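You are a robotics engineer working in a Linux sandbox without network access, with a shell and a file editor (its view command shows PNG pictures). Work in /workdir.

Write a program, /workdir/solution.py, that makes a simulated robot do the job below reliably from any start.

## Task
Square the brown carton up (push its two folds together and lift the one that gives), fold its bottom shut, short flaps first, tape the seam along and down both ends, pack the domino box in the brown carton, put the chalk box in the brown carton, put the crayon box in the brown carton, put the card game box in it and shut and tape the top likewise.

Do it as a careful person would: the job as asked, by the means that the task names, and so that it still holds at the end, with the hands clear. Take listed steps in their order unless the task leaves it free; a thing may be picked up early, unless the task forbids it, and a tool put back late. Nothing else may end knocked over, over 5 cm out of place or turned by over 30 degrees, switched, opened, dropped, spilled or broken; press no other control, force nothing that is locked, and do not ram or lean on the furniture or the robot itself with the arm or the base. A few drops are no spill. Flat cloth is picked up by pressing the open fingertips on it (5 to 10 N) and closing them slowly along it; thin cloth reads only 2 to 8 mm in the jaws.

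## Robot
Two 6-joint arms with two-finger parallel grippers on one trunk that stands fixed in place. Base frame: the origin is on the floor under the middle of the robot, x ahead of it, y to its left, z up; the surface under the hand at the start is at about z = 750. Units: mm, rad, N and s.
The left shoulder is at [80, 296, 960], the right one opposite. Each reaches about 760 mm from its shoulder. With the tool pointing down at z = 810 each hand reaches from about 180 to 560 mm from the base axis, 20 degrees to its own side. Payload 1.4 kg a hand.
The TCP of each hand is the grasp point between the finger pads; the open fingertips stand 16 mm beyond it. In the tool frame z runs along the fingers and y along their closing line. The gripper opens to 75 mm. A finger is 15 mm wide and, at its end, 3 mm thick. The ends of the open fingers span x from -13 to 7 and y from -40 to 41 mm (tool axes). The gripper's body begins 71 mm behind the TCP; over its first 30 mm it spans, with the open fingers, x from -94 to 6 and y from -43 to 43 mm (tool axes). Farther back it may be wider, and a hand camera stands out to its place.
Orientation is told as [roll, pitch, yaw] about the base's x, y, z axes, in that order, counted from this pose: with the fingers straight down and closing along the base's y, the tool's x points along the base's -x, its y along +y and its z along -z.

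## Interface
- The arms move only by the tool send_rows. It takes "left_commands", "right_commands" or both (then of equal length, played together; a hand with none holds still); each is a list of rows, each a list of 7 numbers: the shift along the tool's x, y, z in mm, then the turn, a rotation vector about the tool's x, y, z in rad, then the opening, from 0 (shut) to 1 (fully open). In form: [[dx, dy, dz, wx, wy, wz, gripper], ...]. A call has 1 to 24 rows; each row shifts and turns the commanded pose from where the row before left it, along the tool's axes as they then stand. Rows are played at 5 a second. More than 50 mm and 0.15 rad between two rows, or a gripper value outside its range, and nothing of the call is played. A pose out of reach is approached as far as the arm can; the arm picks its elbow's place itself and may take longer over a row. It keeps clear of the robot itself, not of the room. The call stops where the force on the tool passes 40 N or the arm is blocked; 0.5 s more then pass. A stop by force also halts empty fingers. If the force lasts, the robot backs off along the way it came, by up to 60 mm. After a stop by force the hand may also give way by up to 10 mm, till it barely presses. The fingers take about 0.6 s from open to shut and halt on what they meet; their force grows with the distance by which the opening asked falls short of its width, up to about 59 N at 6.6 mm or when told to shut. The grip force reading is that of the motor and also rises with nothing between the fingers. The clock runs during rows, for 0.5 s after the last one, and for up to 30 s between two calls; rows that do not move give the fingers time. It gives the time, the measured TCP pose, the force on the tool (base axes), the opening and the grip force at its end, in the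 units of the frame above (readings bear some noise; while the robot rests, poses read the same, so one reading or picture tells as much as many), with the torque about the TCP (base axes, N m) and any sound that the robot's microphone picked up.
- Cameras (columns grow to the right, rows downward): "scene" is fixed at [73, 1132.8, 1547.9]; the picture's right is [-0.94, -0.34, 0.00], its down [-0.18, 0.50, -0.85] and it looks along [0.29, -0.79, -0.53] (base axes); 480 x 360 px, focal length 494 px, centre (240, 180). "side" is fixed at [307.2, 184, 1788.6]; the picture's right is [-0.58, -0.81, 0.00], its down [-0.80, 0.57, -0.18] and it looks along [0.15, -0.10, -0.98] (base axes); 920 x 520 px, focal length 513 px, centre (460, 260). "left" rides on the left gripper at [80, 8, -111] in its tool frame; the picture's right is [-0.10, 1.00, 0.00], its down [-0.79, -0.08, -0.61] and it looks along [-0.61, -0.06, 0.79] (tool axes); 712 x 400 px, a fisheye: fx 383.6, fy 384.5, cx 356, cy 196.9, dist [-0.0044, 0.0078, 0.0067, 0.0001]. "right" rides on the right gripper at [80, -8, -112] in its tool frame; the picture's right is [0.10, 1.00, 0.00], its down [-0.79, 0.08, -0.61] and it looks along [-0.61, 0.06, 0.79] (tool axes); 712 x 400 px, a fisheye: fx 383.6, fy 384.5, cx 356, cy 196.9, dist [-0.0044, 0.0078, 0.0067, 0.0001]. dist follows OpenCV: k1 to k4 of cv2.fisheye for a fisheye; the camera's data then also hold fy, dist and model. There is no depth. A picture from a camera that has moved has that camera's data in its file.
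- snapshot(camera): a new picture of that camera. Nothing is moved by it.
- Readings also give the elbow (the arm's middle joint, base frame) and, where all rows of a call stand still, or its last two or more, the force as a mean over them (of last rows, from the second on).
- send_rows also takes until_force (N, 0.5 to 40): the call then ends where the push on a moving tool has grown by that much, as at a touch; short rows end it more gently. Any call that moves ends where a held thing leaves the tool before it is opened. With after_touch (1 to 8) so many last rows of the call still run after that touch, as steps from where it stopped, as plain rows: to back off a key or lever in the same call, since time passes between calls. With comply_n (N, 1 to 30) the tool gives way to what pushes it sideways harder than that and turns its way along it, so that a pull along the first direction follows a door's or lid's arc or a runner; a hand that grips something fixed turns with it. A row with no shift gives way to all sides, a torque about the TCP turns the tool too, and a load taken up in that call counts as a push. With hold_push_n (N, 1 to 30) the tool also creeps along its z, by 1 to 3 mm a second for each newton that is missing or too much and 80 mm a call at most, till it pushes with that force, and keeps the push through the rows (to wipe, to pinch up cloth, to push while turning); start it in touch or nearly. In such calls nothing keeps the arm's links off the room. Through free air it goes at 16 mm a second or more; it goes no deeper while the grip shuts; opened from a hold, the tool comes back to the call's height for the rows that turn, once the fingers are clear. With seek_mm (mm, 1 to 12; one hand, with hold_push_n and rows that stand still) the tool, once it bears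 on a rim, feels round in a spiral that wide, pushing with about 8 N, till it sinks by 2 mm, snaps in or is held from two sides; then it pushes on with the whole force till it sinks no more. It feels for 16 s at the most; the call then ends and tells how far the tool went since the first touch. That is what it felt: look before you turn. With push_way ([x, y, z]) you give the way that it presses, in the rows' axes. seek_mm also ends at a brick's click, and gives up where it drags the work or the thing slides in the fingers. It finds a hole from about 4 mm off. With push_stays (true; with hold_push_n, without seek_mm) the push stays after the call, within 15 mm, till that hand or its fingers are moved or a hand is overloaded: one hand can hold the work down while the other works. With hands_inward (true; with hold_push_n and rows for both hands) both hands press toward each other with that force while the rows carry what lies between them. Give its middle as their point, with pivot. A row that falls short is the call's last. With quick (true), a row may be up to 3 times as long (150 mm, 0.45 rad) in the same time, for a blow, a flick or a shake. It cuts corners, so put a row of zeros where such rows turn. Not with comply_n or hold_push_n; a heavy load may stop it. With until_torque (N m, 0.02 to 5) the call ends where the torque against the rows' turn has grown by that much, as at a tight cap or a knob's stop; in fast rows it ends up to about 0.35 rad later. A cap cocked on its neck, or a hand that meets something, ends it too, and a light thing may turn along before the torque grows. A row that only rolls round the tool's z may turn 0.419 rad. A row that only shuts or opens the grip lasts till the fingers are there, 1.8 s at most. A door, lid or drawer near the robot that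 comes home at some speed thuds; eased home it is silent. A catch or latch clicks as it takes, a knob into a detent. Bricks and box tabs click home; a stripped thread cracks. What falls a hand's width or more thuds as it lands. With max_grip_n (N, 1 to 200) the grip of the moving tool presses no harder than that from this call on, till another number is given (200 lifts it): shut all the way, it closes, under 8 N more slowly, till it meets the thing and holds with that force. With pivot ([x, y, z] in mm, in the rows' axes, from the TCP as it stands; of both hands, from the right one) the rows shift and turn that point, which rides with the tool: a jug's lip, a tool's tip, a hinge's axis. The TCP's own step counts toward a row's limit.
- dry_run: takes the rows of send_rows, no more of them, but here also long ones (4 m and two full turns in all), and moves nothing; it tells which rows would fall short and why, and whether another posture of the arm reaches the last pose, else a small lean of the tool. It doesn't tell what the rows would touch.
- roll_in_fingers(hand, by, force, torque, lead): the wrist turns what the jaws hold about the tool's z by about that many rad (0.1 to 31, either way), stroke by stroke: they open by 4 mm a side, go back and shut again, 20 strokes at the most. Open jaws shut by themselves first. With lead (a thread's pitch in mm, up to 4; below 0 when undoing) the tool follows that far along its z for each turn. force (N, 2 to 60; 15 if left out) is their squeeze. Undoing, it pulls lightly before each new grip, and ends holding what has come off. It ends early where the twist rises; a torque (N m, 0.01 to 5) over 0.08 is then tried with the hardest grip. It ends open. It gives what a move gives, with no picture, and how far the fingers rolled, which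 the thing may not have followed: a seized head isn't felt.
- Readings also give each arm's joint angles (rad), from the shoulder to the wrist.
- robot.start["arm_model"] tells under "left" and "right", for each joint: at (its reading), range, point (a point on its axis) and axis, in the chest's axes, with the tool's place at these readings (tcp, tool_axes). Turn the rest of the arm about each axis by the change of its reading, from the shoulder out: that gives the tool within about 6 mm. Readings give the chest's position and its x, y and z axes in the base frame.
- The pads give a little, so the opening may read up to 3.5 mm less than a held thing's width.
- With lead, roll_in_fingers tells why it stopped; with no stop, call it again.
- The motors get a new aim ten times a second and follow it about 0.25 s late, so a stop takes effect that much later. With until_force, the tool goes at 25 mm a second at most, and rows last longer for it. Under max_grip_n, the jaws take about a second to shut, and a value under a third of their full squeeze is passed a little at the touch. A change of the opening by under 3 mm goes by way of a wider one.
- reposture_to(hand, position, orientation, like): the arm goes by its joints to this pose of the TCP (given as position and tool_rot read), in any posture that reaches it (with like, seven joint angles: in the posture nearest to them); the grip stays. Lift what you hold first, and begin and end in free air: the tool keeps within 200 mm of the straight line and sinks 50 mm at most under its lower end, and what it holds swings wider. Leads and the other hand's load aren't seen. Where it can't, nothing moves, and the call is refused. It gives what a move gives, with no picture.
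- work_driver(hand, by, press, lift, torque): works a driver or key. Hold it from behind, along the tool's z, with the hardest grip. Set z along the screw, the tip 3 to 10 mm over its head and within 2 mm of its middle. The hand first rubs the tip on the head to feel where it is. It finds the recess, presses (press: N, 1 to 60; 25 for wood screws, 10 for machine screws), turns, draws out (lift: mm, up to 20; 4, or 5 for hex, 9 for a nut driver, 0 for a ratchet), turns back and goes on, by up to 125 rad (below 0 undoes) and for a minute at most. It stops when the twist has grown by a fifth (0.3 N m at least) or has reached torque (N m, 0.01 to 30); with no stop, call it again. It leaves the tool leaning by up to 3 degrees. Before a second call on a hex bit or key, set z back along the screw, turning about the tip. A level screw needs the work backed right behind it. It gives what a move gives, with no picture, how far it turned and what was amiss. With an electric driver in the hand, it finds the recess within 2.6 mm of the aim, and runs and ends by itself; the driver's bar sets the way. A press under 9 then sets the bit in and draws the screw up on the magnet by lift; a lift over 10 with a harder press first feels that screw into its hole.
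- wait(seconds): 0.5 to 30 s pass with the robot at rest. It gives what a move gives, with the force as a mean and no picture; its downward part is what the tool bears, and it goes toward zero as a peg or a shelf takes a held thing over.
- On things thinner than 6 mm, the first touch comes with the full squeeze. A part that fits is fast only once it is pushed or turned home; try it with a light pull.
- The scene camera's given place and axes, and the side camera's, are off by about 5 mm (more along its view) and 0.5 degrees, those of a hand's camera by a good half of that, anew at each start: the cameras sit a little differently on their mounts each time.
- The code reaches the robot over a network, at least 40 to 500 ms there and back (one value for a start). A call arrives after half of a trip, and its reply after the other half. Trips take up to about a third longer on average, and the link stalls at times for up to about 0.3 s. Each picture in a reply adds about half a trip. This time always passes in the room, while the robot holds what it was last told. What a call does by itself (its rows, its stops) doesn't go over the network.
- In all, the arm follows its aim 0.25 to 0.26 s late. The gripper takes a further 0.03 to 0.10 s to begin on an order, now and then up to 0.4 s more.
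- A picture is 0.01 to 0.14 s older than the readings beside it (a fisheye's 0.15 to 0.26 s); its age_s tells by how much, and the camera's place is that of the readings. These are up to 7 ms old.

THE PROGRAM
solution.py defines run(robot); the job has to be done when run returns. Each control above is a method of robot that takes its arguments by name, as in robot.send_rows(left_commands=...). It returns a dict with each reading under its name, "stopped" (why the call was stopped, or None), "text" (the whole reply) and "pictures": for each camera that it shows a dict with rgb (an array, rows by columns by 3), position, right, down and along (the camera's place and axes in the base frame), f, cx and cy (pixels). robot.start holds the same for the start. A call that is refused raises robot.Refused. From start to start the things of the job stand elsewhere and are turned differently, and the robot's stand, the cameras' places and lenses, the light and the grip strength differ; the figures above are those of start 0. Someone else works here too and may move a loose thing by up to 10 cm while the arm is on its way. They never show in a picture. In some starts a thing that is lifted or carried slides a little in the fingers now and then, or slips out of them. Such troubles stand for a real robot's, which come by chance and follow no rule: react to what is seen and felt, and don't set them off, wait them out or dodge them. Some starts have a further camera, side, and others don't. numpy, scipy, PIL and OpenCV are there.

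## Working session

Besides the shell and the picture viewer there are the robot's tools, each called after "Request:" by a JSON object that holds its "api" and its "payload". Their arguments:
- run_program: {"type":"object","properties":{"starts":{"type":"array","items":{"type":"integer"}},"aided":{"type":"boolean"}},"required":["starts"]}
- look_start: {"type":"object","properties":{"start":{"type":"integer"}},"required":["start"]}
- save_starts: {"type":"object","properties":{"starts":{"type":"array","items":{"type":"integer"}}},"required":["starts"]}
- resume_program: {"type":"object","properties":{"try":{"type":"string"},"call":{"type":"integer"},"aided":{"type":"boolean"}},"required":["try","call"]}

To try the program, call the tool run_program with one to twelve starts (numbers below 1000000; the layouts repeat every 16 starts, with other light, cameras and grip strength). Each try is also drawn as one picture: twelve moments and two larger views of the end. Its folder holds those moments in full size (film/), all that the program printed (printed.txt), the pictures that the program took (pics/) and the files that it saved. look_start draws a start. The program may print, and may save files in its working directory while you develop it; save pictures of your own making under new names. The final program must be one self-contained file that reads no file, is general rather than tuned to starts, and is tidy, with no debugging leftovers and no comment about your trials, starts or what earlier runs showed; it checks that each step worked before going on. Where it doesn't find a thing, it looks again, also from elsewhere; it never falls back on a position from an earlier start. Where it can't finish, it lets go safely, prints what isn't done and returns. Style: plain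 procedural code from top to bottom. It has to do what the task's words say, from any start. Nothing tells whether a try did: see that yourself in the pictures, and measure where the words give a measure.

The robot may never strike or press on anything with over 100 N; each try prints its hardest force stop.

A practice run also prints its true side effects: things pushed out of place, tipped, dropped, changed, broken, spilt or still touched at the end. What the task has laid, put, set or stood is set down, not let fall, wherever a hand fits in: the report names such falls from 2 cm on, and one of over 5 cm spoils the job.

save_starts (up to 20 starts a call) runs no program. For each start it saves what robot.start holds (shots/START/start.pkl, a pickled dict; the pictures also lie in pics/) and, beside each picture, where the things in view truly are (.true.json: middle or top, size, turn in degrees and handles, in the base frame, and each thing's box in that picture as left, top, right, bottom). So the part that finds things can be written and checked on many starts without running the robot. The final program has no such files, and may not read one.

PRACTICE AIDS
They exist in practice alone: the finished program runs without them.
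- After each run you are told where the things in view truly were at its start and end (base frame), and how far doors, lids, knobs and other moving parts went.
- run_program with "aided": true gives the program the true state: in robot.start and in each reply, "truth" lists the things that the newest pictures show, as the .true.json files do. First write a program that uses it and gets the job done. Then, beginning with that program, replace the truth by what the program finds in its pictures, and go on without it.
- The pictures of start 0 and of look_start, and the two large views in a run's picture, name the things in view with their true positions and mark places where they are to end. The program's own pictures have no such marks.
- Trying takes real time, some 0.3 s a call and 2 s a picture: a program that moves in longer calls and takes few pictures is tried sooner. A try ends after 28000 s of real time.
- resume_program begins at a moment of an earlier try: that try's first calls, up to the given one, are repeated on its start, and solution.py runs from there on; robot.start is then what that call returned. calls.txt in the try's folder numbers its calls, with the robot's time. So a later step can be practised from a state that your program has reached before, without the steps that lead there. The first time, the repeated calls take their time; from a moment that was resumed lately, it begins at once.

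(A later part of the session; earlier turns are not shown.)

Request:
{"api": "run_program", "payload": {"starts": [144,145,146,148,150,151,152,154,155,157,158,159], "aided": true}}

```text
start 144: the program ran to its end; ended at 993 s after 667 calls; force stops 0; side effects: none; picture: runs/069_start144/film.png
truly, at the start (base frame, mm): brown carton middle [480.0, 166.0, 761.0], turned -90.0 degrees; domino box middle [538.0, 413.0, 777.0], turned -88.0 degrees; brown carton inside top [435.0, 166.0, 832.0], turned -90.0 degrees; chalk box middle [390.0, -139.0, 774.0], turned 2.0 degrees; crayon box middle [426.0, 330.0, 773.0], turned -171.0 degrees; card game box middle [562.0, -149.0, 771.0], turned -14.0 degrees; brown carton left bottom flap middle [398.0, 196.0, 767.0], turned to 0.0 degrees (shut 90.0, open 0.0); brown carton front bottom flap middle [394.0, 166.0, 761.0], turned to 0.0 degrees (shut 90.0, open 0.0); brown carton left wall middle [480.0, 196.0, 767.0], turned to 2.0 degrees (shut 90.0, open 0.0); red tape gun middle [489.0, -263.0, 788.0], turned 0.0 degrees; base tier left door middle [436.0, 587.0, 871.0], turned to 0.0 degrees (shut 0.0, open 150.0); brown carton left top flap middle [563.0, 196.0, 767.0], turned to 0.0 degrees (shut 90.0, open 0.0); black work board middle [480.0, 96.0, 754.0], turned -90.0 degrees; brown carton front top flap middle [566.0, 166.0, 761.0], turned to 0.0 degrees (shut 90.0, open 0.0); brown carton back bottom flap middle [394.0, 26.0, 770.0], turned to 0.0 degrees (shut 90.0, open 0.0); base tier front snap bead middle [545.0, 589.0, 967.0], slid to 0.0 (shut 0.0, open 4.0)
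truly, at the end (base frame, mm): brown carton middle [429.0, 70.0, 811.0], turned -30.0 degrees; brown carton left top flap middle [337.0, 41.0, 858.0], turned to 90.0 degrees (shut 90.0, open 0.0); brown carton left wall middle [306.0, 58.0, 811.0], turned to 88.7 degrees (shut 90.0, open 0.0); brown carton front top flap middle [411.0, 39.0, 862.0], turned to 90.3 degrees (shut 90.0, open 0.0); brown carton back top flap middle [377.0, -25.0, 862.0], turned to 90.1 degrees (shut 90.0, open 0.0); brown carton back wall middle [359.0, -56.0, 811.0], turned to 91.3 degrees (shut 90.0, open 0.0); brown carton right top flap middle [451.0, -27.0, 858.0], turned to 90.0 degrees (shut 90.0, open 0.0); red tape gun middle [492.0, -266.0, 788.0], turned 1.0 degrees; brown carton right wall middle [482.0, -45.0, 811.0], turned to 88.7 degrees (shut 90.0, open 0.0); black work board middle [480.0, 96.0, 754.0], turned -90.0 degrees
truly, parts that move: brown carton left bottom flap turns from 90 (shut) to 0 (open) degrees: 0 at the start, 0 to 144.8 on the way, 89.7 at the end; brown carton front bottom flap turns from 90 (shut) to 0 (open) degrees: 0 at the start, 0 to 90.3 on the way, 90 at the end; brown carton left wall turns from 90 (shut) to 0 (open) degrees: 2 at the start, 2 to 135 on the way, 88.7 at the end; base tier left door turns from 0 (shut) to 150 (open) degrees: 0 at the start, 0 to 0 on the way, 0 at the end; brown carton left top flap turns from 90 (shut) to 0 (open) degrees: 0 at the start, 0 to 140.8 on the way, 90 at the end; brown carton front top flap turns from 90 (shut) to 0 (open) degrees: 0 at the start, -0.3 to 90.3 on the way, 90.3 at the end; brown carton back bottom flap turns from 90 (shut) to 0 (open) degrees: 0 at the start, -0.3 to 90.3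 on the way, 90 at the end; base tier front snap bead slides from 0 (shut) to 4 (open) mm: 0 at the start, 0 to 0 on the way, 0 at the end
All steps are done.
t 991.7 cpu 80 MB 305 C 394 7 811 top 0.00 0.00 1.00 az 150 th 89 b ? ? ? ? t 90 90 90 90

start 145: the program ran to its end; ended at 880 s after 570 calls; force stops 0; side effects: none; picture: runs/069_start145/film.png
truly, at the start (base frame, mm): brown carton middle [390.0, -20.0, 761.0], turned -90.0 degrees; domino box middle [510.0, 218.0, 777.0], turned 137.0 degrees; brown carton inside top [345.0, -20.0, 832.0], turned -90.0 degrees; chalk box middle [345.0, -323.0, 774.0], turned 108.0 degrees; crayon box middle [341.0, 237.0, 773.0], turned -31.0 degrees; card game box middle [497.0, -297.0, 771.0], turned -7.0 degrees; brown carton back bottom flap middle [304.0, -160.0, 770.0], turned to 0.0 degrees (shut 90.0, open 0.0); brown carton right bottom flap middle [308.0, -190.0, 763.0], turned to -0.0 degrees (shut 90.0, open 0.0); brown carton back wall middle [390.0, -160.0, 770.0], turned to 178.0 degrees (shut 90.0, open 0.0); brown carton left bottom flap middle [308.0, 10.0, 767.0], turned to 0.0 degrees (shut 90.0, open 0.0); brown carton right wall middle [390.0, -190.0, 763.0], turned to 2.0 degrees (shut 90.0, open 0.0); brown carton left wall middle [390.0, 10.0, 767.0], turned to 2.0 degrees (shut 90.0, open 0.0); black work board middle [390.0, -90.0, 754.0], turned -90.0 degrees; brown carton front bottom flap middle [304.0, -20.0, 761.0], turned to 0.0 degrees (shut 90.0, open 0.0); brown carton back top flap middle [476.0, -160.0, 770.0], turned to 0.0 degrees (shut 90.0, open 0.0); brown carton left top flap middle [472.0, 10.0, 767.0], turned to 0.0 degrees (shut 90.0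, open 0.0)
truly, at the end (base frame, mm): brown carton middle [444.0, 66.0, 811.0], turned -30.0 degrees; brown carton left top flap middle [352.0, 36.0, 858.0], turned to 90.0 degrees (shut 90.0, open 0.0); brown carton left wall middle [321.0, 53.0, 811.0], turned to 88.9 degrees (shut 90.0, open 0.0); brown carton front top flap middle [426.0, 35.0, 862.0], turned to 90.3 degrees (shut 90.0, open 0.0); brown carton back top flap middle [392.0, -29.0, 862.0], turned to 90.1 degrees (shut 90.0, open 0.0); red tape gun middle [401.0, -449.0, 788.0], turned 1.0 degrees; base tier left door middle [343.0, 380.0, 871.0], turned to 0.0 degrees (shut 0.0, open 150.0); base tier front snap bead middle [453.0, 382.0, 967.0], slid to 0.0 (shut 0.0, open 4.0); brown carton back wall middle [375.0, -60.0, 811.0], turned to 91.1 degrees (shut 90.0, open 0.0); brown carton right top flap middle [467.0, -31.0, 858.0], turned to 90.0 degrees (shut 90.0, open 0.0); base tier door frame middle [453.0, 379.0, 846.0], turned to 90.0 degrees (shut 0.0, open 90.0); brown carton right wall middle [498.0, -48.0, 811.0], turned to 88.9 degrees (shut 90.0, open 0.0); black work board middle [390.0, -90.0, 754.0], turned -90.0 degrees; base tier right door middle [562.0, 378.0, 871.0], turned to 0.0 degrees (shut 0.0, open 150.0)
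truly, parts that move: brown carton back bottom flap turns from 90 (shut) to 0 (open) degrees: 0 at the start, -0.1 to 90.3 on the way, 90 at the end; brown carton right bottom flap turns from 90 (shut) to 0 (open) degrees: -0 at the start, -0 to 141.5 on the way, 89.7 at the end; brown carton back wall turns from 90 (shut) to 0 (open) degrees: 178 at the start, 45 to 178 on the way, 91.1 at the end; brown carton left bottom flap turns from 90 (shut) to 0 (open) degrees: 0 at the start, 0 to 144.8 on the way, 89.7 at the end; brown carton right wall turns from 90 (shut) to 0 (open) degrees: 2 at the start, 2 to 135 on the way, 88.9 at the end; brown carton left wall turns from 90 (shut) to 0 (open) degrees: 2 at the start, 2 to 135 on the way, 88.9 at the end; brown carton front bottom flap turns from 90 (shut) to 0 (open) degrees: 0 at the start, -0.1 to 90.4 on the way, 90 at the end; brown carton back top flap turns from 90 (shut) to 0 (open) degrees: 0 at the start, -1.8 to 90.4 on the way, 90.1 at the end
All steps are done.
t 878.6 cpu 65 MB 301 C 409 3 811 top -0.00 -0.00 1.00 az 150 th 89 b ? ? ? ? t 90 90 90 90

start 146: the program ran to its end; ended at 991 s after 681 calls; force stops 0; side effects: none; picture: runs/069_start146/film.png
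truly, at the start (base frame, mm): brown carton middle [490.0, 80.0, 761.0], turned -90.0 degrees; domino box middle [629.0, 297.0, 777.0], turned 171.0 degrees; brown carton inside top [445.0, 80.0, 832.0], turned -90.0 degrees; chalk box middle [423.0, -220.0, 774.0], turned 179.0 degrees; crayon box middle [482.0, 348.0, 773.0], turned 139.0 degrees; card game box middle [535.0, -225.0, 771.0], turned 5.0 degrees; brown carton left bottom flap middle [408.0, 110.0, 767.0], turned to 0.0 degrees (shut 90.0, open 0.0); brown carton front bottom flap middle [404.0, 80.0, 761.0], turned to 0.0 degrees (shut 90.0, open 0.0); brown carton back bottom flap middle [404.0, -60.0, 770.0], turned to 0.0 degrees (shut 90.0, open 0.0); brown carton left wall middle [490.0, 110.0, 767.0], turned to 2.0 degrees (shut 90.0, open 0.0); base tier left door middle [436.0, 487.0, 871.0], turned to 0.0 degrees (shut 0.0, open 150.0); brown carton back wall middle [490.0, -60.0, 770.0], turned to 178.0 degrees (shut 90.0, open 0.0); brown carton left top flap middle [572.0, 110.0, 767.0], turned to 0.0 degrees (shut 90.0, open 0.0); black work board middle [490.0, 10.0, 754.0], turned -90.0 degrees; brown carton front top flap middle [576.0, 80.0, 761.0], turned to 0.0 degrees (shut 90.0, open 0.0); base tier front snap bead middle [545.0, 489.0, 967.0], slid to 0.0 (shut 0.0, open 4.0)
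truly, at the end (base frame, mm): brown carton middle [440.0, 80.0, 811.0], turned -30.0 degrees; brown carton left top flap middle [348.0, 50.0, 858.0], turned to 90.0 degrees (shut 90.0, open 0.0); brown carton left wall middle [317.0, 67.0, 811.0], turned to 88.8 degrees (shut 90.0, open 0.0); brown carton front top flap middle [422.0, 49.0, 862.0], turned to 90.3 degrees (shut 90.0, open 0.0); brown carton back top flap middle [388.0, -15.0, 862.0], turned to 90.2 degrees (shut 90.0, open 0.0); brown carton right top flap middle [462.0, -16.0, 858.0], turned to 90.0 degrees (shut 90.0, open 0.0); brown carton back wall middle [371.0, -46.0, 811.0], turned to 91.2 degrees (shut 90.0, open 0.0); red tape gun middle [505.0, -353.0, 788.0], turned 0.0 degrees; brown carton right wall middle [494.0, -34.0, 811.0], turned to 88.8 degrees (shut 90.0, open 0.0); black work board middle [490.0, 10.0, 754.0], turned -90.0 degrees; base tier left door middle [436.0, 487.0, 871.0], turned to 0.0 degrees (shut 0.0, open 150.0)
truly, parts that move: brown carton left bottom flap turns from 90 (shut) to 0 (open) degrees: 0 at the start, 0 to 142.8 on the way, 89.7 at the end; brown carton front bottom flap turns from 90 (shut) to 0 (open) degrees: 0 at the start, 0 to 90.3 on the way, 90 at the end; brown carton back bottom flap turns from 90 (shut) to 0 (open) degrees: 0 at the start, -0.6 to 90.3 on the way, 90 at the end; brown carton left wall turns from 90 (shut) to 0 (open) degrees: 2 at the start, 2 to 135 on the way, 88.8 at the end; base tier left door turns from 0 (shut) to 150 (open) degrees: 0 at the start, 0 to 0 on the way, 0 at the end; brown carton back wall turns from 90 (shut) to 0 (open) degrees: 178 at the start, 45 to 178 on the way, 91.2 at the end; brown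 carton left top flap turns from 90 (shut) to 0 (open) degrees: 0 at the start, -0.8 to 140.8 on the way, 90 at the end; brown carton front top flap turns from 90 (shut) to 0 (open) degrees: 0 at the start, 0 to 90.3 on the way, 90.3 at the end
All steps are done.
t 990.6 cpu 78 MB 299 C 405 17 811 top -0.00 0.00 1.00 az 150 th 89 b ? ? ? ? t 90 90 90 90

start 148: the program ran to its end; ended at 497 s after 334 calls; force stops 0; side effects: none; picture: runs/069_start148/film.png
truly, at the start (base frame, mm): brown carton middle [390.0, 180.0, 761.0], turned -90.0 degrees; domino box middle [539.0, 381.0, 777.0], turned -23.0 degrees; brown carton inside top [345.0, 180.0, 832.0], turned -90.0 degrees; chalk box middle [247.0, -127.0, 774.0], turned -58.0 degrees; crayon box middle [348.0, 376.0, 773.0], turned -96.0 degrees; card game box middle [550.0, 43.0, 771.0], turned -99.0 degrees; brown carton back bottom flap middle [304.0, 40.0, 770.0], turned to 0.0 degrees (shut 90.0, open 0.0); brown carton left bottom flap middle [308.0, 210.0, 767.0], turned to 0.0 degrees (shut 90.0, open 0.0); brown carton back wall middle [390.0, 40.0, 770.0], turned to 178.0 degrees (shut 90.0, open 0.0); brown carton front bottom flap middle [304.0, 180.0, 761.0], turned to 0.0 degrees (shut 90.0, open 0.0); brown carton left wall middle [390.0, 210.0, 767.0], turned to 2.0 degrees (shut 90.0, open 0.0); black work board middle [390.0, 110.0, 754.0], turned -90.0 degrees; brown carton back top flap middle [476.0, 40.0, 770.0], turned to 0.0 degrees (shut 90.0, open 0.0); brown carton left top flap middle [472.0, 210.0, 767.0], turned to 0.0 degrees (shut 90.0, open 0.0); brown carton front top flap middle [476.0, 180.0, 761.0], turned to 0.0 degrees (shut 90.0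, open 0.0); base tier left door middle [336.0, 587.0, 871.0], turned to 0.0 degrees (shut 0.0, open 150.0)
truly, at the end (base frame, mm): brown carton middle [366.0, -40.0, 880.0], turned -28.0 degrees; domino box middle [539.0, 381.0, 777.0], turned -23.0 degrees; brown carton inside top [400.0, 23.0, 925.0], turned -28.0 degrees; chalk box middle [236.0, -182.0, 774.0], turned -75.0 degrees; crayon box middle [348.0, 376.0, 773.0], turned -96.0 degrees; card game box middle [559.0, 193.0, 771.0], turned -89.0 degrees; brown carton left bottom flap middle [342.0, 53.0, 929.0], turned to 87.9 degrees (shut 90.0, open 0.0); brown carton front bottom flap middle [380.0, -15.0, 953.0], turned to 52.9 degrees (shut 90.0, open 0.0); brown carton left wall middle [311.0, 70.0, 880.0], turned to 88.7 degrees (shut 90.0, open 0.0); brown carton back bottom flap middle [423.0, 60.0, 953.0], turned to 52.8 degrees (shut 90.0, open 0.0); brown carton back wall middle [436.0, 85.0, 880.0], turned to 91.3 degrees (shut 90.0, open 0.0); brown carton right bottom flap middle [460.0, -8.0, 929.0], turned to 87.8 degrees (shut 90.0, open 0.0); brown carton left top flap middle [311.0, 70.0, 798.0], turned to 0.0 degrees (shut 90.0, open 0.0); brown carton front top flap middle [367.0, -40.0, 794.0], turned to 1.0 degrees (shut 90.0, open 0.0); brown carton right wall middle [491.0, -25.0, 880.0], turned to 88.7 degrees (shut 90.0, open 0.0); brown carton back top flap middle [436.0, 85.0, 794.0], turned to 0.5 degrees (shut 90.0, open 0.0)
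truly, parts that move: brown carton back bottom flap turns from 90 (shut) to 0 (open) degrees: 0 at the start, 0 to 90.3 on the way, 52.8 at the end; brown carton left bottom flap turns from 90 (shut) to 0 (open) degrees: 0 at the start, 0 to 143.6 on the way, 87.9 at the end; brown carton back wall turns from 90 (shut) to 0 (open) degrees: 178 at the start, 45 to 178 on the way, 91.3 at the end; brown carton front bottom flap turns from 90 (shut) to 0 (open) degrees: 0 at the start, 0 to 90.3 on the way, 52.9 at the end; brown carton left wall turns from 90 (shut) to 0 (open) degrees: 2 at the start, 2 to 135 on the way, 88.7 at the end; brown carton back top flap turns from 90 (shut) to 0 (open) degrees: 0 at the start, -3.1 to 1.3 on the way, 0.5 at the end; brown carton left top flap turns from 90 (shut) to 0 (open) degrees: 0 at the start, 0 to 0 on the way, 0 at the end; brown carton front top flap turns from 90 (shut) to 0 (open) degrees: 0 at the start, 0 to 4.6 on the way, 1 at the end
Gave up (the tape gun does not lie in its place). Not done: tape the bottom; turn the carton upright; pack the domino box; pack the chalk box; pack the crayon box; pack the card game box; fold the top shut; tape the top; put the tape gun back; end
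t 496.9 cpu 57 MB 302 C 401 22 880 top -0.00 -0.00 -1.00 az 152 th 89 b 88 88 53 53 t 0 ? 1 0

start 150: the program ran to its end; ended at 1090 s after 647 calls; force stops 0; side effects: none; picture: runs/069_start150/film.png
truly, at the start (base frame, mm): brown carton middle [491.0, 112.0, 761.0], turned -84.0 degrees; domino box middle [574.0, 377.0, 777.0], turned -128.0 degrees; brown carton inside top [447.0, 108.0, 832.0], turned -84.0 degrees; chalk box middle [327.0, -137.0, 774.0], turned 112.0 degrees; crayon box middle [377.0, 282.0, 773.0], turned -128.0 degrees; card game box middle [535.0, -175.0, 771.0], turned 5.0 degrees; brown carton left bottom flap middle [406.0, 134.0, 767.0], turned to 0.0 degrees (shut 90.0, open 0.0); brown carton front bottom flap middle [406.0, 103.0, 761.0], turned to 0.0 degrees (shut 90.0, open 0.0); brown carton left wall middle [488.0, 142.0, 767.0], turned to 2.0 degrees (shut 90.0, open 0.0); red tape gun middle [499.0, -300.0, 788.0], turned 0.0 degrees; base tier left door middle [436.0, 537.0, 871.0], turned to 0.0 degrees (shut 0.0, open 150.0); black work board middle [490.0, 60.0, 754.0], turned -90.0 degrees; brown carton left top flap middle [570.0, 151.0, 767.0], turned to 0.0 degrees (shut 90.0, open 0.0); brown carton front top flap middle [577.0, 122.0, 761.0], turned to 0.0 degrees (shut 90.0, open 0.0); brown carton back bottom flap middle [420.0, -36.0, 770.0], turned to 0.0 degrees (shut 90.0, open 0.0); base tier front snap bead middle [545.0, 539.0, 967.0], slid to 0.0 (shut 0.0, open 4.0)
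truly, at the end (base frame, mm): brown carton middle [431.0, 61.0, 811.0], turned -31.0 degrees; brown carton left top flap middle [339.0, 34.0, 858.0], turned to 90.0 degrees (shut 90.0, open 0.0); brown carton left wall middle [308.0, 52.0, 811.0], turned to 89.1 degrees (shut 90.0, open 0.0); brown carton front top flap middle [413.0, 31.0, 862.0], turned to 90.3 degrees (shut 90.0, open 0.0); brown carton back top flap middle [378.0, -32.0, 862.0], turned to 90.1 degrees (shut 90.0, open 0.0); brown carton back wall middle [359.0, -63.0, 811.0], turned to 90.9 degrees (shut 90.0, open 0.0); brown carton right top flap middle [452.0, -35.0, 858.0], turned to 90.0 degrees (shut 90.0, open 0.0); red tape gun middle [502.0, -302.0, 788.0], turned 1.0 degrees; brown carton right wall middle [483.0, -53.0, 811.0], turned to 89.1 degrees (shut 90.0, open 0.0); black work board middle [490.0, 60.0, 754.0], turned -90.0 degrees
truly, parts that move: brown carton left bottom flap turns from 90 (shut) to 0 (open) degrees: 0 at the start, 0 to 145.4 on the way, 89.7 at the end; brown carton front bottom flap turns from 90 (shut) to 0 (open) degrees: 0 at the start, 0 to 90.4 on the way, 90 at the end; brown carton left wall turns from 90 (shut) to 0 (open) degrees: 2 at the start, 2 to 135 on the way, 89.1 at the end; base tier left door turns from 0 (shut) to 150 (open) degrees: 0 at the start, 0 to 0 on the way, 0 at the end; brown carton left top flap turns from 90 (shut) to 0 (open) degrees: 0 at the start, -0.7 to 140.8 on the way, 90 at the end; brown carton front top flap turns from 90 (shut) to 0 (open) degrees: 0 at the start, -1.3 to 90.3 on the way, 90.3 at the end; brown carton back bottom flap turns from 90 (shut) to 0 (open) degrees: 0 at the start, -0.8 to 90.3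 on the way, 90 at the end; base tier front snap bead slides from 0 (shut) to 4 (open) mm: 0 at the start, 0 to 0 on the way, 0 at the end
All steps are done.
t 1088.2 cpu 76 MB 301 C 395 -1 811 top 0.00 0.00 1.00 az 149 th 89 b ? ? ? ? t 90 90 90 90

start 151: the program ran to its end; ended at 924 s after 583 calls; force stops 0; side effects: none; picture: runs/069_start151/film.png
truly, at the start (base frame, mm): brown carton middle [331.0, 82.0, 761.0], turned -96.0 degrees; domino box middle [533.0, 178.0, 777.0], turned 82.0 degrees; brown carton inside top [287.0, 86.0, 832.0], turned -96.0 degrees; chalk box middle [288.0, -311.0, 774.0], turned -109.0 degrees; crayon box middle [433.0, 246.0, 773.0], turned 30.0 degrees; card game box middle [495.0, -323.0, 771.0], turned -69.0 degrees; base tier left snap bead middle [212.0, 588.0, 967.0], slid to 0.0 (shut 0.0, open 4.0); base tier left side panel middle [210.0, 588.0, 872.0], turned to 90.0 degrees (shut 0.0, open 90.0); base tier left door middle [336.0, 387.0, 871.0], turned to 0.0 degrees (shut 0.0, open 150.0); base tier front snap bead middle [445.0, 389.0, 967.0], slid to 0.0 (shut 0.0, open 4.0); brown carton back bottom flap middle [230.0, -48.0, 770.0], turned to 0.0 degrees (shut 90.0, open 0.0); brown carton back wall middle [316.0, -57.0, 770.0], turned to 178.0 degrees (shut 90.0, open 0.0); base tier door frame middle [445.0, 387.0, 846.0], turned to 90.0 degrees (shut 0.0, open 90.0); brown carton back top flap middle [402.0, -67.0, 770.0], turned to 0.0 degrees (shut 90.0, open 0.0); black work board middle [390.0, -90.0, 754.0], turned -90.0 degrees; base tier middle [445.0, 588.0, 769.0], turned 0.0 degrees
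truly, at the end (base frame, mm): brown carton middle [440.0, 59.0, 811.0], turned -29.0 degrees; brown carton left top flap middle [347.0, 29.0, 858.0], turned to 90.0 degrees (shut 90.0, open 0.0); brown carton left wall middle [316.0, 46.0, 811.0], turned to 89.4 degrees (shut 90.0, open 0.0); brown carton front top flap middle [422.0, 28.0, 862.0], turned to 90.3 degrees (shut 90.0, open 0.0); brown carton back top flap middle [388.0, -36.0, 862.0], turned to 90.2 degrees (shut 90.0, open 0.0); red tape gun middle [401.0, -450.0, 788.0], turned 0.0 degrees; base tier left door middle [336.0, 387.0, 871.0], turned to 0.0 degrees (shut 0.0, open 150.0); base tier front snap bead middle [445.0, 389.0, 967.0], slid to 0.0 (shut 0.0, open 4.0); brown carton right top flap middle [462.0, -37.0, 858.0], turned to 90.0 degrees (shut 90.0, open 0.0); brown carton back wall middle [370.0, -67.0, 811.0], turned to 90.6 degrees (shut 90.0, open 0.0); brown carton back bottom flap middle [388.0, -36.0, 761.0], turned to 90.0 degrees (shut 90.0, open 0.0); base tier door frame middle [445.0, 387.0, 846.0], turned to 90.0 degrees (shut 0.0, open 90.0); brown carton right wall middle [494.0, -54.0, 811.0], turned to 89.4 degrees (shut 90.0, open 0.0); black work board middle [390.0, -90.0, 754.0], turned -90.0 degrees
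truly, parts that move: base tier left snap bead slides from 0 (shut) to 4 (open) mm: 0 at the start, 0 to 0 on the way, 0 at the end; base tier left side panel turns from 0 (shut) to 90 (open) degrees: 90 at the start, 90 to 90 on the way, 90 at the end; base tier left door turns from 0 (shut) to 150 (open) degrees: 0 at the start, 0 to 0 on the way, 0 at the end; base tier front snap bead slides from 0 (shut) to 4 (open) mm: 0 at the start, 0 to 0 on the way, 0 at the end; brown carton back bottom flap turns from 90 (shut) to 0 (open) degrees: 0 at the start, -0.2 to 90.3 on the way, 90 at the end; brown carton back wall turns from 90 (shut) to 0 (open) degrees: 178 at the start, 45 to 178 on the way, 90.6 at the end; base tier door frame turns from 0 (shut) to 90 (open) degrees: 90 at the start, 90 to 90 on the way, 90 at the end; brown carton back top flap turns from 90 (shut) to 0 (open) degrees: 0 at the start, -1.6 to 90.4 on the way, 90.2 at the end
All steps are done.
t 922.9 cpu 68 MB 296 C 405 -4 811 top -0.00 0.00 1.00 az 151 th 89 b ? ? ? 90 t 90 90 90 90

start 152: the program ran to its end; ended at 864 s after 597 calls; force stops 0; side effects: none; picture: runs/069_start152/film.png
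truly, at the start (base frame, mm): brown carton middle [390.0, 80.0, 761.0], turned -90.0 degrees; domino box middle [477.0, 357.0, 777.0], turned -48.0 degrees; brown carton inside top [345.0, 80.0, 832.0], turned -90.0 degrees; chalk box middle [300.0, -225.0, 774.0], turned 2.0 degrees; crayon box middle [249.0, 251.0, 773.0], turned -47.0 degrees; card game box middle [537.0, -224.0, 771.0], turned -66.0 degrees; brown carton back bottom flap middle [304.0, -60.0, 770.0], turned to 0.0 degrees (shut 90.0, open 0.0); brown carton left bottom flap middle [308.0, 110.0, 767.0], turned to 0.0 degrees (shut 90.0, open 0.0); brown carton left wall middle [390.0, 110.0, 767.0], turned to 2.0 degrees (shut 90.0, open 0.0); brown carton back wall middle [390.0, -60.0, 770.0], turned to 178.0 degrees (shut 90.0, open 0.0); brown carton front bottom flap middle [304.0, 80.0, 761.0], turned to 0.0 degrees (shut 90.0, open 0.0); brown carton left top flap middle [472.0, 110.0, 767.0], turned to 0.0 degrees (shut 90.0, open 0.0); black work board middle [390.0, 10.0, 754.0], turned -90.0 degrees; brown carton front top flap middle [476.0, 80.0, 761.0], turned to 0.0 degrees (shut 90.0, open 0.0); brown carton back top flap middle [476.0, -60.0, 770.0], turned to 0.0 degrees (shut 90.0, open 0.0); base tier left door middle [342.0, 490.0, 871.0], turned to 0.0 degrees (shut 0.0, open 150.0)
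truly, at the end (base frame, mm): brown carton middle [443.0, 92.0, 811.0], turned -28.0 degrees; brown carton left top flap middle [351.0, 60.0, 858.0], turned to 90.0 degrees (shut 90.0, open 0.0); brown carton left wall middle [319.0, 77.0, 811.0], turned to 89.3 degrees (shut 90.0, open 0.0); brown carton front top flap middle [426.0, 61.0, 862.0], turned to 90.3 degrees (shut 90.0, open 0.0); brown carton back top flap middle [392.0, -4.0, 862.0], turned to 90.1 degrees (shut 90.0, open 0.0); red tape gun middle [402.0, -351.0, 788.0], turned 0.0 degrees; brown carton back wall middle [376.0, -35.0, 811.0], turned to 90.7 degrees (shut 90.0, open 0.0); brown carton right top flap middle [467.0, -3.0, 858.0], turned to 90.0 degrees (shut 90.0, open 0.0); black work board middle [390.0, 10.0, 754.0], turned -90.0 degrees; base tier left door middle [342.0, 490.0, 871.0], turned to 0.0 degrees (shut 0.0, open 150.0); brown carton right wall middle [499.0, -20.0, 811.0], turned to 89.3 degrees (shut 90.0, open 0.0)
truly, parts that move: brown carton back bottom flap turns from 90 (shut) to 0 (open) degrees: 0 at the start, -1.5 to 90.3 on the way, 90 at the end; brown carton left bottom flap turns from 90 (shut) to 0 (open) degrees: 0 at the start, 0 to 141.2 on the way, 89.7 at the end; brown carton left wall turns from 90 (shut) to 0 (open) degrees: 2 at the start, 2 to 135 on the way, 89.3 at the end; brown carton back wall turns from 90 (shut) to 0 (open) degrees: 178 at the start, 45 to 178 on the way, 90.7 at the end; brown carton front bottom flap turns from 90 (shut) to 0 (open) degrees: 0 at the start, -1.5 to 90.3 on the way, 90 at the end; brown carton left top flap turns from 90 (shut) to 0 (open) degrees: 0 at the start, 0 to 140.8 on the way, 90 at the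 end; brown carton front top flap turns from 90 (shut) to 0 (open) degrees: 0 at the start, -0.4 to 90.3 on the way, 90.3 at the end; brown carton back top flap turns from 90 (shut) to 0 (open) degrees: 0 at the start, -1.7 to 90.3 on the way, 90.1 at the end
All steps are done.
t 863.4 cpu 67 MB 301 C 409 29 811 top -0.00 -0.00 1.00 az 152 th 89 b ? ? ? ? t 90 90 90 90

start 154: the program ran to its end; ended at 1242 s after 649 calls; force stops 0; side effects: none; picture: runs/069_start154/film.png
truly, at the start (base frame, mm): domino box middle [600.0, 174.0, 777.0], turned 98.0 degrees; brown carton inside top [395.0, 80.0, 832.0], turned -90.0 degrees; chalk box middle [350.0, -225.0, 774.0], turned 2.0 degrees; crayon box middle [330.0, 230.0, 773.0], turned 163.0 degrees; card game box middle [485.0, -225.0, 771.0], turned 5.0 degrees; brown carton back bottom flap middle [354.0, -60.0, 770.0], turned to 0.0 degrees (shut 90.0, open 0.0); brown carton back wall middle [440.0, -60.0, 770.0], turned to 178.0 degrees (shut 90.0, open 0.0); brown carton left bottom flap middle [358.0, 110.0, 767.0], turned to 0.0 degrees (shut 90.0, open 0.0); brown carton front bottom flap middle [354.0, 80.0, 761.0], turned to 0.0 degrees (shut 90.0, open 0.0); black work board middle [440.0, 10.0, 754.0], turned -90.0 degrees; brown carton left wall middle [440.0, 110.0, 767.0], turned to 2.0 degrees (shut 90.0, open 0.0); brown carton back top flap middle [526.0, -60.0, 770.0], turned to 0.0 degrees (shut 90.0, open 0.0); brown carton left top flap middle [522.0, 110.0, 767.0], turned to 0.0 degrees (shut 90.0, open 0.0); red tape gun middle [449.0, -350.0, 788.0], turned 0.0 degrees; brown carton front top flap middle [526.0, 80.0, 761.0], turned to 0.0 degrees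 (shut 90.0, open 0.0); base tier left door middle [386.0, 487.0, 871.0], turned to 0.0 degrees (shut 0.0, open 150.0)
truly, at the end (base frame, mm): brown carton middle [444.0, 89.0, 811.0], turned -28.0 degrees; brown carton left top flap middle [354.0, 56.0, 858.0], turned to 90.0 degrees (shut 90.0, open 0.0); brown carton left wall middle [322.0, 71.0, 811.0], turned to 88.6 degrees (shut 90.0, open 0.0); brown carton front top flap middle [428.0, 57.0, 862.0], turned to 90.3 degrees (shut 90.0, open 0.0); brown carton back top flap middle [397.0, -8.0, 862.0], turned to 90.1 degrees (shut 90.0, open 0.0); red tape gun middle [450.0, -352.0, 788.0], turned 0.0 degrees; brown carton right top flap middle [471.0, -7.0, 858.0], turned to 90.0 degrees (shut 90.0, open 0.0); brown carton back wall middle [381.0, -40.0, 811.0], turned to 91.4 degrees (shut 90.0, open 0.0); black work board middle [440.0, 10.0, 754.0], turned -90.0 degrees; brown carton right wall middle [503.0, -23.0, 811.0], turned to 88.6 degrees (shut 90.0, open 0.0); base tier left door middle [386.0, 487.0, 871.0], turned to 0.0 degrees (shut 0.0, open 150.0); base tier front snap bead middle [495.0, 489.0, 967.0], slid to 0.0 (shut 0.0, open 4.0)
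truly, parts that move: brown carton back bottom flap turns from 90 (shut) to 0 (open) degrees: 0 at the start, 0 to 90.3 on the way, 90 at the end; brown carton back wall turns from 90 (shut) to 0 (open) degrees: 178 at the start, 45 to 178 on the way, 91.4 at the end; brown carton left bottom flap turns from 90 (shut) to 0 (open) degrees: 0 at the start, 0 to 143.6 on the way, 89.7 at the end; brown carton front bottom flap turns from 90 (shut) to 0 (open) degrees: 0 at the start, 0 to 90.3 on the way, 90 at the end; brown carton left wall turns from 90 (shut) to 0 (open) degrees: 2 at the start, 2 to 135 on the way, 88.6 at the end; brown carton back top flap turns from 90 (shut) to 0 (open) degrees: 0 at the start, -2.2 to 90.4 on the way, 90.1 at the end; brown carton left top flap turns from 90 (shut) to 0 (open) degrees: 0 at the start, 0 to 140.9 on the way, 90 at the end; brown carton front top flap turns from 90 (shut) to 0 (open) degrees: 0 at the start, 0 to 90.3 on the way, 90.3 at the end
All steps are done.
t 1239.0 cpu 76 MB 302 C 412 24 811 top 0.00 0.00 1.00 az 152 th 89 b ? ? ? ? t 90 90 90 90

start 155: the program ran to its end; ended at 906 s after 609 calls; force stops 0; side effects: none; picture: runs/069_start155/film.png
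truly, at the start (base frame, mm): brown carton middle [490.0, 130.0, 761.0], turned -90.0 degrees; domino box middle [580.0, 341.0, 777.0], turned 95.0 degrees; brown carton inside top [445.0, 130.0, 832.0], turned -90.0 degrees; chalk box middle [337.0, 72.0, 774.0], turned -93.0 degrees; crayon box middle [380.0, 378.0, 773.0], turned -120.0 degrees; card game box middle [652.0, -99.0, 771.0], turned -81.0 degrees; brown carton back bottom flap middle [404.0, -10.0, 770.0], turned to 0.0 degrees (shut 90.0, open 0.0); brown carton left bottom flap middle [408.0, 160.0, 767.0], turned to 0.0 degrees (shut 90.0, open 0.0); brown carton front bottom flap middle [404.0, 130.0, 761.0], turned to 0.0 degrees (shut 90.0, open 0.0); brown carton back wall middle [490.0, -10.0, 770.0], turned to 178.0 degrees (shut 90.0, open 0.0); black work board middle [490.0, 60.0, 754.0], turned -90.0 degrees; brown carton left wall middle [490.0, 160.0, 767.0], turned to 2.0 degrees (shut 90.0, open 0.0); base tier left door middle [437.0, 527.0, 871.0], turned to 0.0 degrees (shut 0.0, open 150.0); brown carton back top flap middle [576.0, -10.0, 770.0], turned to 0.0 degrees (shut 90.0, open 0.0); base tier front snap bead middle [546.0, 530.0, 967.0], slid to 0.0 (shut 0.0, open 4.0); brown carton left top flap middle [572.0, 160.0, 767.0], turned to 0.0 degrees (shut 90.0, open 0.0)
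truly, at the end (base frame, mm): brown carton middle [442.0, 82.0, 811.0], turned -30.0 degrees; chalk box middle [449.0, -24.0, 781.0], turned 56.0 degrees; card game box middle [404.0, 6.0, 802.0], turned 60.0 degrees; brown carton left top flap middle [350.0, 53.0, 860.0], turned to 87.8 degrees (shut 90.0, open 0.0); brown carton back top flap middle [387.0, -19.0, 884.0], turned to 52.9 degrees (shut 90.0, open 0.0); brown carton front top flap middle [428.0, 57.0, 884.0], turned to 52.8 degrees (shut 90.0, open 0.0); brown carton left wall middle [319.0, 70.0, 811.0], turned to 88.9 degrees (shut 90.0, open 0.0); brown carton back wall middle [373.0, -44.0, 811.0], turned to 91.1 degrees (shut 90.0, open 0.0); brown carton right top flap middle [465.0, -14.0, 860.0], turned to 87.8 degrees (shut 90.0, open 0.0); brown carton right wall middle [496.0, -32.0, 811.0], turned to 88.9 degrees (shut 90.0, open 0.0); black work board middle [490.0, 60.0, 754.0], turned -90.0 degrees
truly, parts that move: brown carton back bottom flap turns from 90 (shut) to 0 (open) degrees: 0 at the start, -1.4 to 90.3 on the way, 90 at the end; brown carton left bottom flap turns from 90 (shut) to 0 (open) degrees: 0 at the start, 0 to 143.6 on the way, 89.7 at the end; brown carton front bottom flap turns from 90 (shut) to 0 (open) degrees: 0 at the start, -1.4 to 90.4 on the way, 90 at the end; brown carton back wall turns from 90 (shut) to 0 (open) degrees: 178 at the start, 45 to 178 on the way, 91.1 at the end; brown carton left wall turns from 90 (shut) to 0 (open) degrees: 2 at the start, 2 to 135 on the way, 88.9 at the end; base tier left door turns from 0 (shut) to 150 (open) degrees: 0 at the start, 0 to 0 on the way, 0 at the end; brown carton back top flap turns from 90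 (shut) to 0 (open) degrees: 0 at the start, -1.5 to 90.3 on the way, 52.9 at the end; base tier front snap bead slides from 0 (shut) to 4 (open) mm: 0 at the start, 0 to 0 on the way, 0 at the end
Gave up (the tape gun does not lie in its place). Not done: tape the top; put the tape gun back; end
t 905.8 cpu 79 MB 301 C 407 19 811 top 0.00 0.00 1.00 az 150 th 89 b ? ? ? ? t 88 88 53 53

start 157: the program ran to its end; ended at 1170 s after 683 calls; force stops 0; side effects: none; picture: runs/069_start157/film.png
truly, at the start (base frame, mm): domino box middle [472.0, 263.0, 777.0], turned -18.0 degrees; brown carton inside top [345.0, 30.0, 832.0], turned -90.0 degrees; chalk box middle [388.0, -270.0, 774.0], turned -113.0 degrees; crayon box middle [324.0, 309.0, 773.0], turned -148.0 degrees; card game box middle [510.0, -277.0, 771.0], turned 163.0 degrees; brown carton left bottom flap middle [308.0, 60.0, 767.0], turned to 0.0 degrees (shut 90.0, open 0.0); brown carton back bottom flap middle [304.0, -110.0, 770.0], turned to 0.0 degrees (shut 90.0, open 0.0); brown carton left wall middle [390.0, 60.0, 767.0], turned to 2.0 degrees (shut 90.0, open 0.0); brown carton front bottom flap middle [304.0, 30.0, 761.0], turned to 0.0 degrees (shut 90.0, open 0.0); brown carton right bottom flap middle [308.0, -140.0, 763.0], turned to -0.0 degrees (shut 90.0, open 0.0); brown carton back wall middle [390.0, -110.0, 770.0], turned to 178.0 degrees (shut 90.0, open 0.0); black work board middle [390.0, -40.0, 754.0], turned -90.0 degrees; brown carton right wall middle [390.0, -140.0, 763.0], turned to 2.0 degrees (shut 90.0, open 0.0); brown carton left top flap middle [472.0, 60.0, 767.0], turned to 0.0 degrees (shut 90.0, open 0.0); brown carton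 front top flap middle [476.0, 30.0, 761.0], turned to 0.0 degrees (shut 90.0, open 0.0); brown carton back top flap middle [476.0, -110.0, 770.0], turned to 0.0 degrees (shut 90.0, open 0.0)
truly, at the end (base frame, mm): brown carton middle [445.0, 84.0, 811.0], turned -28.0 degrees; brown carton left top flap middle [353.0, 52.0, 858.0], turned to 90.0 degrees (shut 90.0, open 0.0); brown carton left wall middle [322.0, 68.0, 811.0], turned to 88.9 degrees (shut 90.0, open 0.0); brown carton front top flap middle [428.0, 52.0, 862.0], turned to 90.3 degrees (shut 90.0, open 0.0); brown carton back top flap middle [395.0, -13.0, 862.0], turned to 90.1 degrees (shut 90.0, open 0.0); red tape gun middle [392.0, -398.0, 788.0], turned 1.0 degrees; brown carton back wall middle [378.0, -44.0, 811.0], turned to 91.1 degrees (shut 90.0, open 0.0); brown carton right top flap middle [469.0, -12.0, 858.0], turned to 90.0 degrees (shut 90.0, open 0.0); base tier left door middle [343.0, 438.0, 871.0], turned to 0.0 degrees (shut 0.0, open 150.0); base tier front snap bead middle [453.0, 440.0, 967.0], slid to 0.0 (shut 0.0, open 4.0); black work board middle [390.0, -40.0, 754.0], turned -90.0 degrees; brown carton right wall middle [501.0, -29.0, 811.0], turned to 88.9 degrees (shut 90.0, open 0.0); base tier door frame middle [452.0, 437.0, 846.0], turned to 90.0 degrees (shut 0.0, open 90.0)
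truly, parts that move: brown carton left bottom flap turns from 90 (shut) to 0 (open) degrees: 0 at the start, 0 to 142.8 on the way, 89.7 at the end; brown carton back bottom flap turns from 90 (shut) to 0 (open) degrees: 0 at the start, -0.2 to 90.3 on the way, 90 at the end; brown carton left wall turns from 90 (shut) to 0 (open) degrees: 2 at the start, 2 to 135 on the way, 88.9 at the end; brown carton front bottom flap turns from 90 (shut) to 0 (open) degrees: 0 at the start, 0 to 90.3 on the way, 90 at the end; brown carton right bottom flap turns from 90 (shut) to 0 (open) degrees: -0 at the start, -0 to 143.2 on the way, 89.7 at the end; brown carton back wall turns from 90 (shut) to 0 (open) degrees: 178 at the start, 45 to 178 on the way, 91.1 at the end; brown carton right wall turns from 90 (shut) to 0 (open) degrees: 2 at the start, 2 to 135 on the way, 88.9 at the end; brown carton left top flap turns from 90 (shut) to 0 (open) degrees: 0 at the start, 0 to 140.8 on the way, 90 at the end
All steps are done.
t 1167.4 cpu 77 MB 300 C 411 20 811 top -0.00 -0.00 1.00 az 151 th 89 b ? ? ? ? t 90 90 90 90

start 158: the program ran to its end; ended at 1029 s after 708 calls; force stops 0; side effects: none; picture: runs/069_start158/film.png
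truly, at the start (base frame, mm): domino box middle [502.0, 206.0, 777.0], turned 116.0 degrees; brown carton inside top [345.0, 30.0, 832.0], turned -90.0 degrees; chalk box middle [300.0, -275.0, 774.0], turned 2.0 degrees; crayon box middle [313.0, 296.0, 773.0], turned -127.0 degrees; card game box middle [499.0, -278.0, 771.0], turned -105.0 degrees; brown carton back bottom flap middle [304.0, -110.0, 770.0], turned to 0.0 degrees (shut 90.0, open 0.0); brown carton back wall middle [390.0, -110.0, 770.0], turned to 178.0 degrees (shut 90.0, open 0.0); brown carton right wall middle [390.0, -140.0, 763.0], turned to 2.0 degrees (shut 90.0, open 0.0); brown carton left bottom flap middle [308.0, 60.0, 767.0], turned to 0.0 degrees (shut 90.0, open 0.0); black work board middle [390.0, -40.0, 754.0], turned -90.0 degrees; brown carton left wall middle [390.0, 60.0, 767.0], turned to 2.0 degrees (shut 90.0, open 0.0); brown carton front bottom flap middle [304.0, 30.0, 761.0], turned to 0.0 degrees (shut 90.0, open 0.0); brown carton back top flap middle [476.0, -110.0, 770.0], turned to 0.0 degrees (shut 90.0, open 0.0); brown carton right top flap middle [472.0, -140.0, 763.0], turned to -0.0 degrees (shut 90.0, open 0.0); brown carton left top flap middle [472.0, 60.0, 767.0], turned to 0.0 degrees (shut 90.0, open 0.0); brown carton front top flap middle [476.0, 30.0, 761.0], turned to 0.0 degrees (shut 90.0, open 0.0)
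truly, at the end (base frame, mm): brown carton middle [446.0, 92.0, 811.0], turned -28.0 degrees; brown carton left top flap middle [354.0, 60.0, 858.0], turned to 90.0 degrees (shut 90.0, open 0.0); brown carton left wall middle [323.0, 77.0, 811.0], turned to 89.4 degrees (shut 90.0, open 0.0); brown carton front top flap middle [429.0, 61.0, 862.0], turned to 90.3 degrees (shut 90.0, open 0.0); brown carton back top flap middle [396.0, -3.0, 862.0], turned to 90.2 degrees (shut 90.0, open 0.0); red tape gun middle [395.0, -401.0, 788.0], turned -1.0 degrees; brown carton back wall middle [379.0, -35.0, 811.0], turned to 90.6 degrees (shut 90.0, open 0.0); brown carton right top flap middle [470.0, -3.0, 858.0], turned to 90.0 degrees (shut 90.0, open 0.0); base tier left door middle [368.0, 434.0, 871.0], turned to 0.0 degrees (shut 0.0, open 150.0); brown carton back bottom flap middle [396.0, -3.0, 761.0], turned to 90.0 degrees (shut 90.0, open 0.0); base tier front snap bead middle [477.0, 439.0, 967.0], slid to 0.0 (shut 0.0, open 4.0); black work board middle [390.0, -40.0, 754.0], turned -90.0 degrees; brown carton right wall middle [502.0, -20.0, 811.0], turned to 89.4 degrees (shut 90.0, open 0.0); base tier door frame middle [477.0, 437.0, 846.0], turned to 90.0 degrees (shut 0.0, open 90.0)
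truly, parts that move: brown carton back bottom flap turns from 90 (shut) to 0 (open) degrees: 0 at the start, -0.6 to 90.3 on the way, 90 at the end; brown carton back wall turns from 90 (shut) to 0 (open) degrees: 178 at the start, 45 to 178 on the way, 90.6 at the end; brown carton right wall turns from 90 (shut) to 0 (open) degrees: 2 at the start, 2 to 135 on the way, 89.4 at the end; brown carton left bottom flap turns from 90 (shut) to 0 (open) degrees: 0 at the start, 0 to 140.7 on the way, 89.7 at the end; brown carton left wall turns from 90 (shut) to 0 (open) degrees: 2 at the start, 2 to 135 on the way, 89.4 at the end; brown carton front bottom flap turns from 90 (shut) to 0 (open) degrees: 0 at the start, 0 to 90.3 on the way, 90 at the end; brown carton back top flap turns from 90 (shut) to 0 (open) degrees: 0 at the start, -2.7 to 90.3 on the way, 90.2 at the end; brown carton right top flap turns from 90 (shut) to 0 (open) degrees: -0 at the start, -1.3 to 140.9 on the way, 90 at the end
All steps are done.
t 1028.2 cpu 78 MB 302 C 412 29 811 top -0.00 -0.00 1.00 az 152 th 89 b ? ? ? 90 t 90 90 90 90

start 159: the program ran to its end; ended at 110 s after 94 calls; force stops 0; side effects: none; picture: runs/069_start159/film.png
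truly, at the start (base frame, mm): brown carton middle [390.0, 30.0, 761.0], turned -90.0 degrees; domino box middle [478.0, 226.0, 777.0], turned -77.0 degrees; brown carton inside top [345.0, 30.0, 832.0], turned -90.0 degrees; chalk box middle [213.0, -34.0, 774.0], turned -99.0 degrees; crayon box middle [359.0, 306.0, 773.0], turned 56.0 degrees; card game box middle [435.0, -275.0, 771.0], turned 5.0 degrees; brown carton back bottom flap middle [304.0, -110.0, 770.0], turned to 0.0 degrees (shut 90.0, open 0.0); brown carton front bottom flap middle [304.0, 30.0, 761.0], turned to 0.0 degrees (shut 90.0, open 0.0); brown carton back wall middle [390.0, -110.0, 770.0], turned to 178.0 degrees (shut 90.0, open 0.0); brown carton left bottom flap middle [308.0, 60.0, 767.0], turned to 0.0 degrees (shut 90.0, open 0.0); base tier left door middle [336.0, 437.0, 871.0], turned to 0.0 degrees (shut 0.0, open 150.0); black work board middle [390.0, -40.0, 754.0], turned -90.0 degrees; base tier front snap bead middle [445.0, 439.0, 967.0], slid to 0.0 (shut 0.0, open 4.0); brown carton left wall middle [390.0, 60.0, 767.0], turned to 2.0 degrees (shut 90.0, open 0.0); base tier door frame middle [445.0, 437.0, 846.0], turned to 90.0 degrees (shut 0.0, open 90.0); brown carton left top flap middle [472.0, 60.0, 767.0], turned to 0.0 degrees (shut 90.0, open 0.0)
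truly, at the end (base frame, mm): domino box middle [530.0, 221.0, 777.0], turned -90.0 degrees; brown carton inside top [345.0, 30.0, 832.0], turned -90.0 degrees; chalk box middle [220.0, 15.0, 774.0], turned -98.0 degrees; crayon box middle [359.0, 306.0, 773.0], turned 55.0 degrees; card game box middle [435.0, -275.0, 771.0], turned 5.0 degrees; brown carton back bottom flap middle [304.0, -110.0, 770.0], turned to 0.0 degrees (shut 90.0, open 0.0); brown carton left bottom flap middle [308.0, 60.0, 767.0], turned to 0.0 degrees (shut 90.0, open 0.0); brown carton front bottom flap middle [304.0, 30.0, 761.0], turned to 0.0 degrees (shut 90.0, open 0.0); brown carton back wall middle [390.0, -110.0, 770.0], turned to 178.0 degrees (shut 90.0, open 0.0); brown carton left wall middle [390.0, 60.0, 767.0], turned to 2.0 degrees (shut 90.0, open 0.0); base tier left door middle [336.0, 437.0, 871.0], turned to 0.0 degrees (shut 0.0, open 150.0); base tier front snap bead middle [445.0, 439.0, 967.0], slid to 0.0 (shut 0.0, open 4.0); black work board middle [390.0, -40.0, 754.0], turned -90.0 degrees; brown carton back top flap middle [476.0, -110.0, 770.0], turned to 0.0 degrees (shut 90.0, open 0.0); brown carton left top flap middle [472.0, 60.0, 767.0], turned to 0.0 degrees (shut 90.0, open 0.0); brown carton front top flap middle [476.0, 30.0, 761.0], turned to 0.0 degrees (shut 90.0, open 0.0)
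truly, parts that move: brown carton back bottom flap turns from 90 (shut) to 0 (open) degrees: 0 at the start, 0 to 0 on the way, 0 at the end; brown carton front bottom flap turns from 90 (shut) to 0 (open) degrees: 0 at the start, 0 to 0 on the way, 0 at the end; brown carton back wall turns from 90 (shut) to 0 (open) degrees: 178 at the start, 178 to 178 on the way, 178 at the end; brown carton left bottom flap turns from 90 (shut) to 0 (open) degrees: 0 at the start, 0 to 0 on the way, 0 at the end; base tier left door turns from 0 (shut) to 150 (open) degrees: 0 at the start, 0 to 0 on the way, 0 at the end; base tier front snap bead slides from 0 (shut) to 4 (open) mm: 0 at the start, 0 to 0 on the way, 0 at the end; brown carton left wall turns from 90 (shut) to 0 (open) degrees: 2 at the start, 2 to 2 on the way, 2 at the end; base tier door frame turns from 0 (shut) to 90 (open) degrees: 90 at the start, 90 to 90 on the way, 90 at the end
Gave up (the chalk box is out of reach). Not done: square the carton up; stand it bottom up; fold the bottom shut; tape the bottom; turn the carton upright; pack the domino box; pack the chalk box; pack the crayon box; pack the card game box; fold the top shut; tape the top; put the tape gun back; end
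t 110.0 cpu 30 MB 299 C 390 -41 766 top 1.00 -0.00 0.00 az 90 th 2 b 0 ? 0 0 t 0 ? ? 0
```

```bash
cd /workdir; for r in runs/069_*; do echo == $r; grep -E "FAIL" $r/vis.txt | cut -c1-190 | head -9; done
```

```text
== runs/069_start144
== runs/069_start145
== runs/069_start146
7 c47 FAIL chalk box find_box e 0.0 0.0 0.0  None cpu1
10 c69 FAIL back_off Stopped('stopped in row 11 (left hand): the held thing left the tool; the commanded pose is now the measured one') approach:121<set_box_down:239<move_box_clear:276<attem
== runs/069_start148
23 c227 FAIL back_off Stopped('stopped in row 14 (right hand): the held thing left the tool; the commanded pose is now the measured one') apply_tape:875<attempt:27 None cpu0
24 c237 FAIL carton 880.0 e -1.6 2.3 -0.1 flaps 90 90 90 90 true 53 88 53 88 ((0.62),[(0.62),(0.62)]) cpu1
28 c258 FAIL back_off Stopped('the right hand cannot reach') grip_gun:721<take_gun:775<carry_gun_home:787<attempt:27 None cpu0
30 c274 FAIL back_off Stopped('the right hand cannot reach') grip_gun:721<take_gun:775<carry_gun_home:787<attempt:27 None cpu0
32 c290 FAIL back_off Stopped('the right hand cannot reach') grip_gun:721<take_gun:775<carry_gun_home:787<attempt:27 None cpu0
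34 c306 FAIL back_off Stopped('the right hand cannot reach') grip_gun:721<take_gun:775<carry_gun_home:787<attempt:27 None cpu0
36 c322 FAIL back_off Stopped('the right hand cannot reach') grip_gun:721<take_gun:775<carry_gun_home:787<attempt:27 None cpu0
37 c331 FAIL back_off Trouble('the tape gun does not lie in its place') put_gun_back:799<tape_seam:904<run:1009 None cpu0
== runs/069_start150
5 c27 FAIL chalk box see_box e -2.0 -10.1 -0.1  ((1.71),[(0.75),(0.32)]) cpu2
6 c33 FAIL chalk box see_box e -2.3 -9.3 1.3  ((1.70),[(0.57),(0.28)]) cpu0
== runs/069_start151
21 c205 FAIL roller -1 true -7.1 0.61 cpu1
== runs/069_start152
== runs/069_start154
== runs/069_start155
50 c501 FAIL back_off Stopped('stopped in row 9 (right hand): the held thing left the tool; the commanded pose is now the measured one') apply_tape:875<attempt:27 None cpu0
51 c512 FAIL carton 811.3 e 0.5 -1.2 -0.0 flaps 90 90 90 90 true 53 88 53 88 ((0.58),[(0.59),(0.58)]) cpu1
54 c526 FAIL gun e 0.0 0.0 0.0 None cpu1
55 c533 FAIL back_off Stopped('the right hand cannot reach') grip_gun:721<take_gun:775<carry_gun_home:787<attempt:27 None cpu0
56 c542 FAIL gun e 0.0 0.0 0.0 None cpu1
57 c549 FAIL back_off Stopped('the right hand cannot reach') grip_gun:721<take_gun:775<carry_gun_home:787<attempt:27 None cpu0
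58 c558 FAIL gun e 0.0 0.0 0.0 None cpu1
59 c565 FAIL back_off Stopped('the right hand cannot reach') grip_gun:721<take_gun:775<carry_gun_home:787<attempt:27 None cpu0
60 c574 FAIL gun e 0.0 0.0 0.0 None cpu1
== runs/069_start157
12 c94 FAIL back_off Stopped('stopped in row 7 (right hand): the held thing left the tool; the commanded pose is now the measured one') approach:121<set_box_down:239<move_box_clear:276<attem
48 c467 FAIL back_off Stopped('stopped in row 2 (right hand): the held thing left the tool; the commanded pose is now the measured one') lift_away:126<put_in_carton:931<attempt:27 None cpu0
== runs/069_start158
41 c412 FAIL back_off Stopped('stopped in row 9 (left hand): the held thing left the tool; the commanded pose is now the measured one') put_in_carton:934<attempt:27 None cpu0
51 c498 FAIL back_off Stopped('stopped in row 9 (right hand): the held thing left the tool; the commanded pose is now the measured one') put_in_carton:934<attempt:27 None cpu0
55 c523 FAIL card game box find_box e -0.6 -1.6 0.0 tilt 180 ((2.46),[(0.91),(0.27)]) cpu1
56 c529 FAIL card game box see_box e -0.6 -1.5 0.1 tilt 180 ((2.12),[(0.89),(0.27)]) cpu0
57 c535 FAIL card game box see_box e -1.0 -1.6 0.4 tilt 180 ((1.32),[(0.90),(0.18)]) cpu0
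== runs/069_start159
12 c90 FAIL back_off Trouble('the chalk box is out of reach') push_box:173<pick_box:223<move_box_clear:274<attempt:27<clear_areas:284<place_fl None cpu3
```

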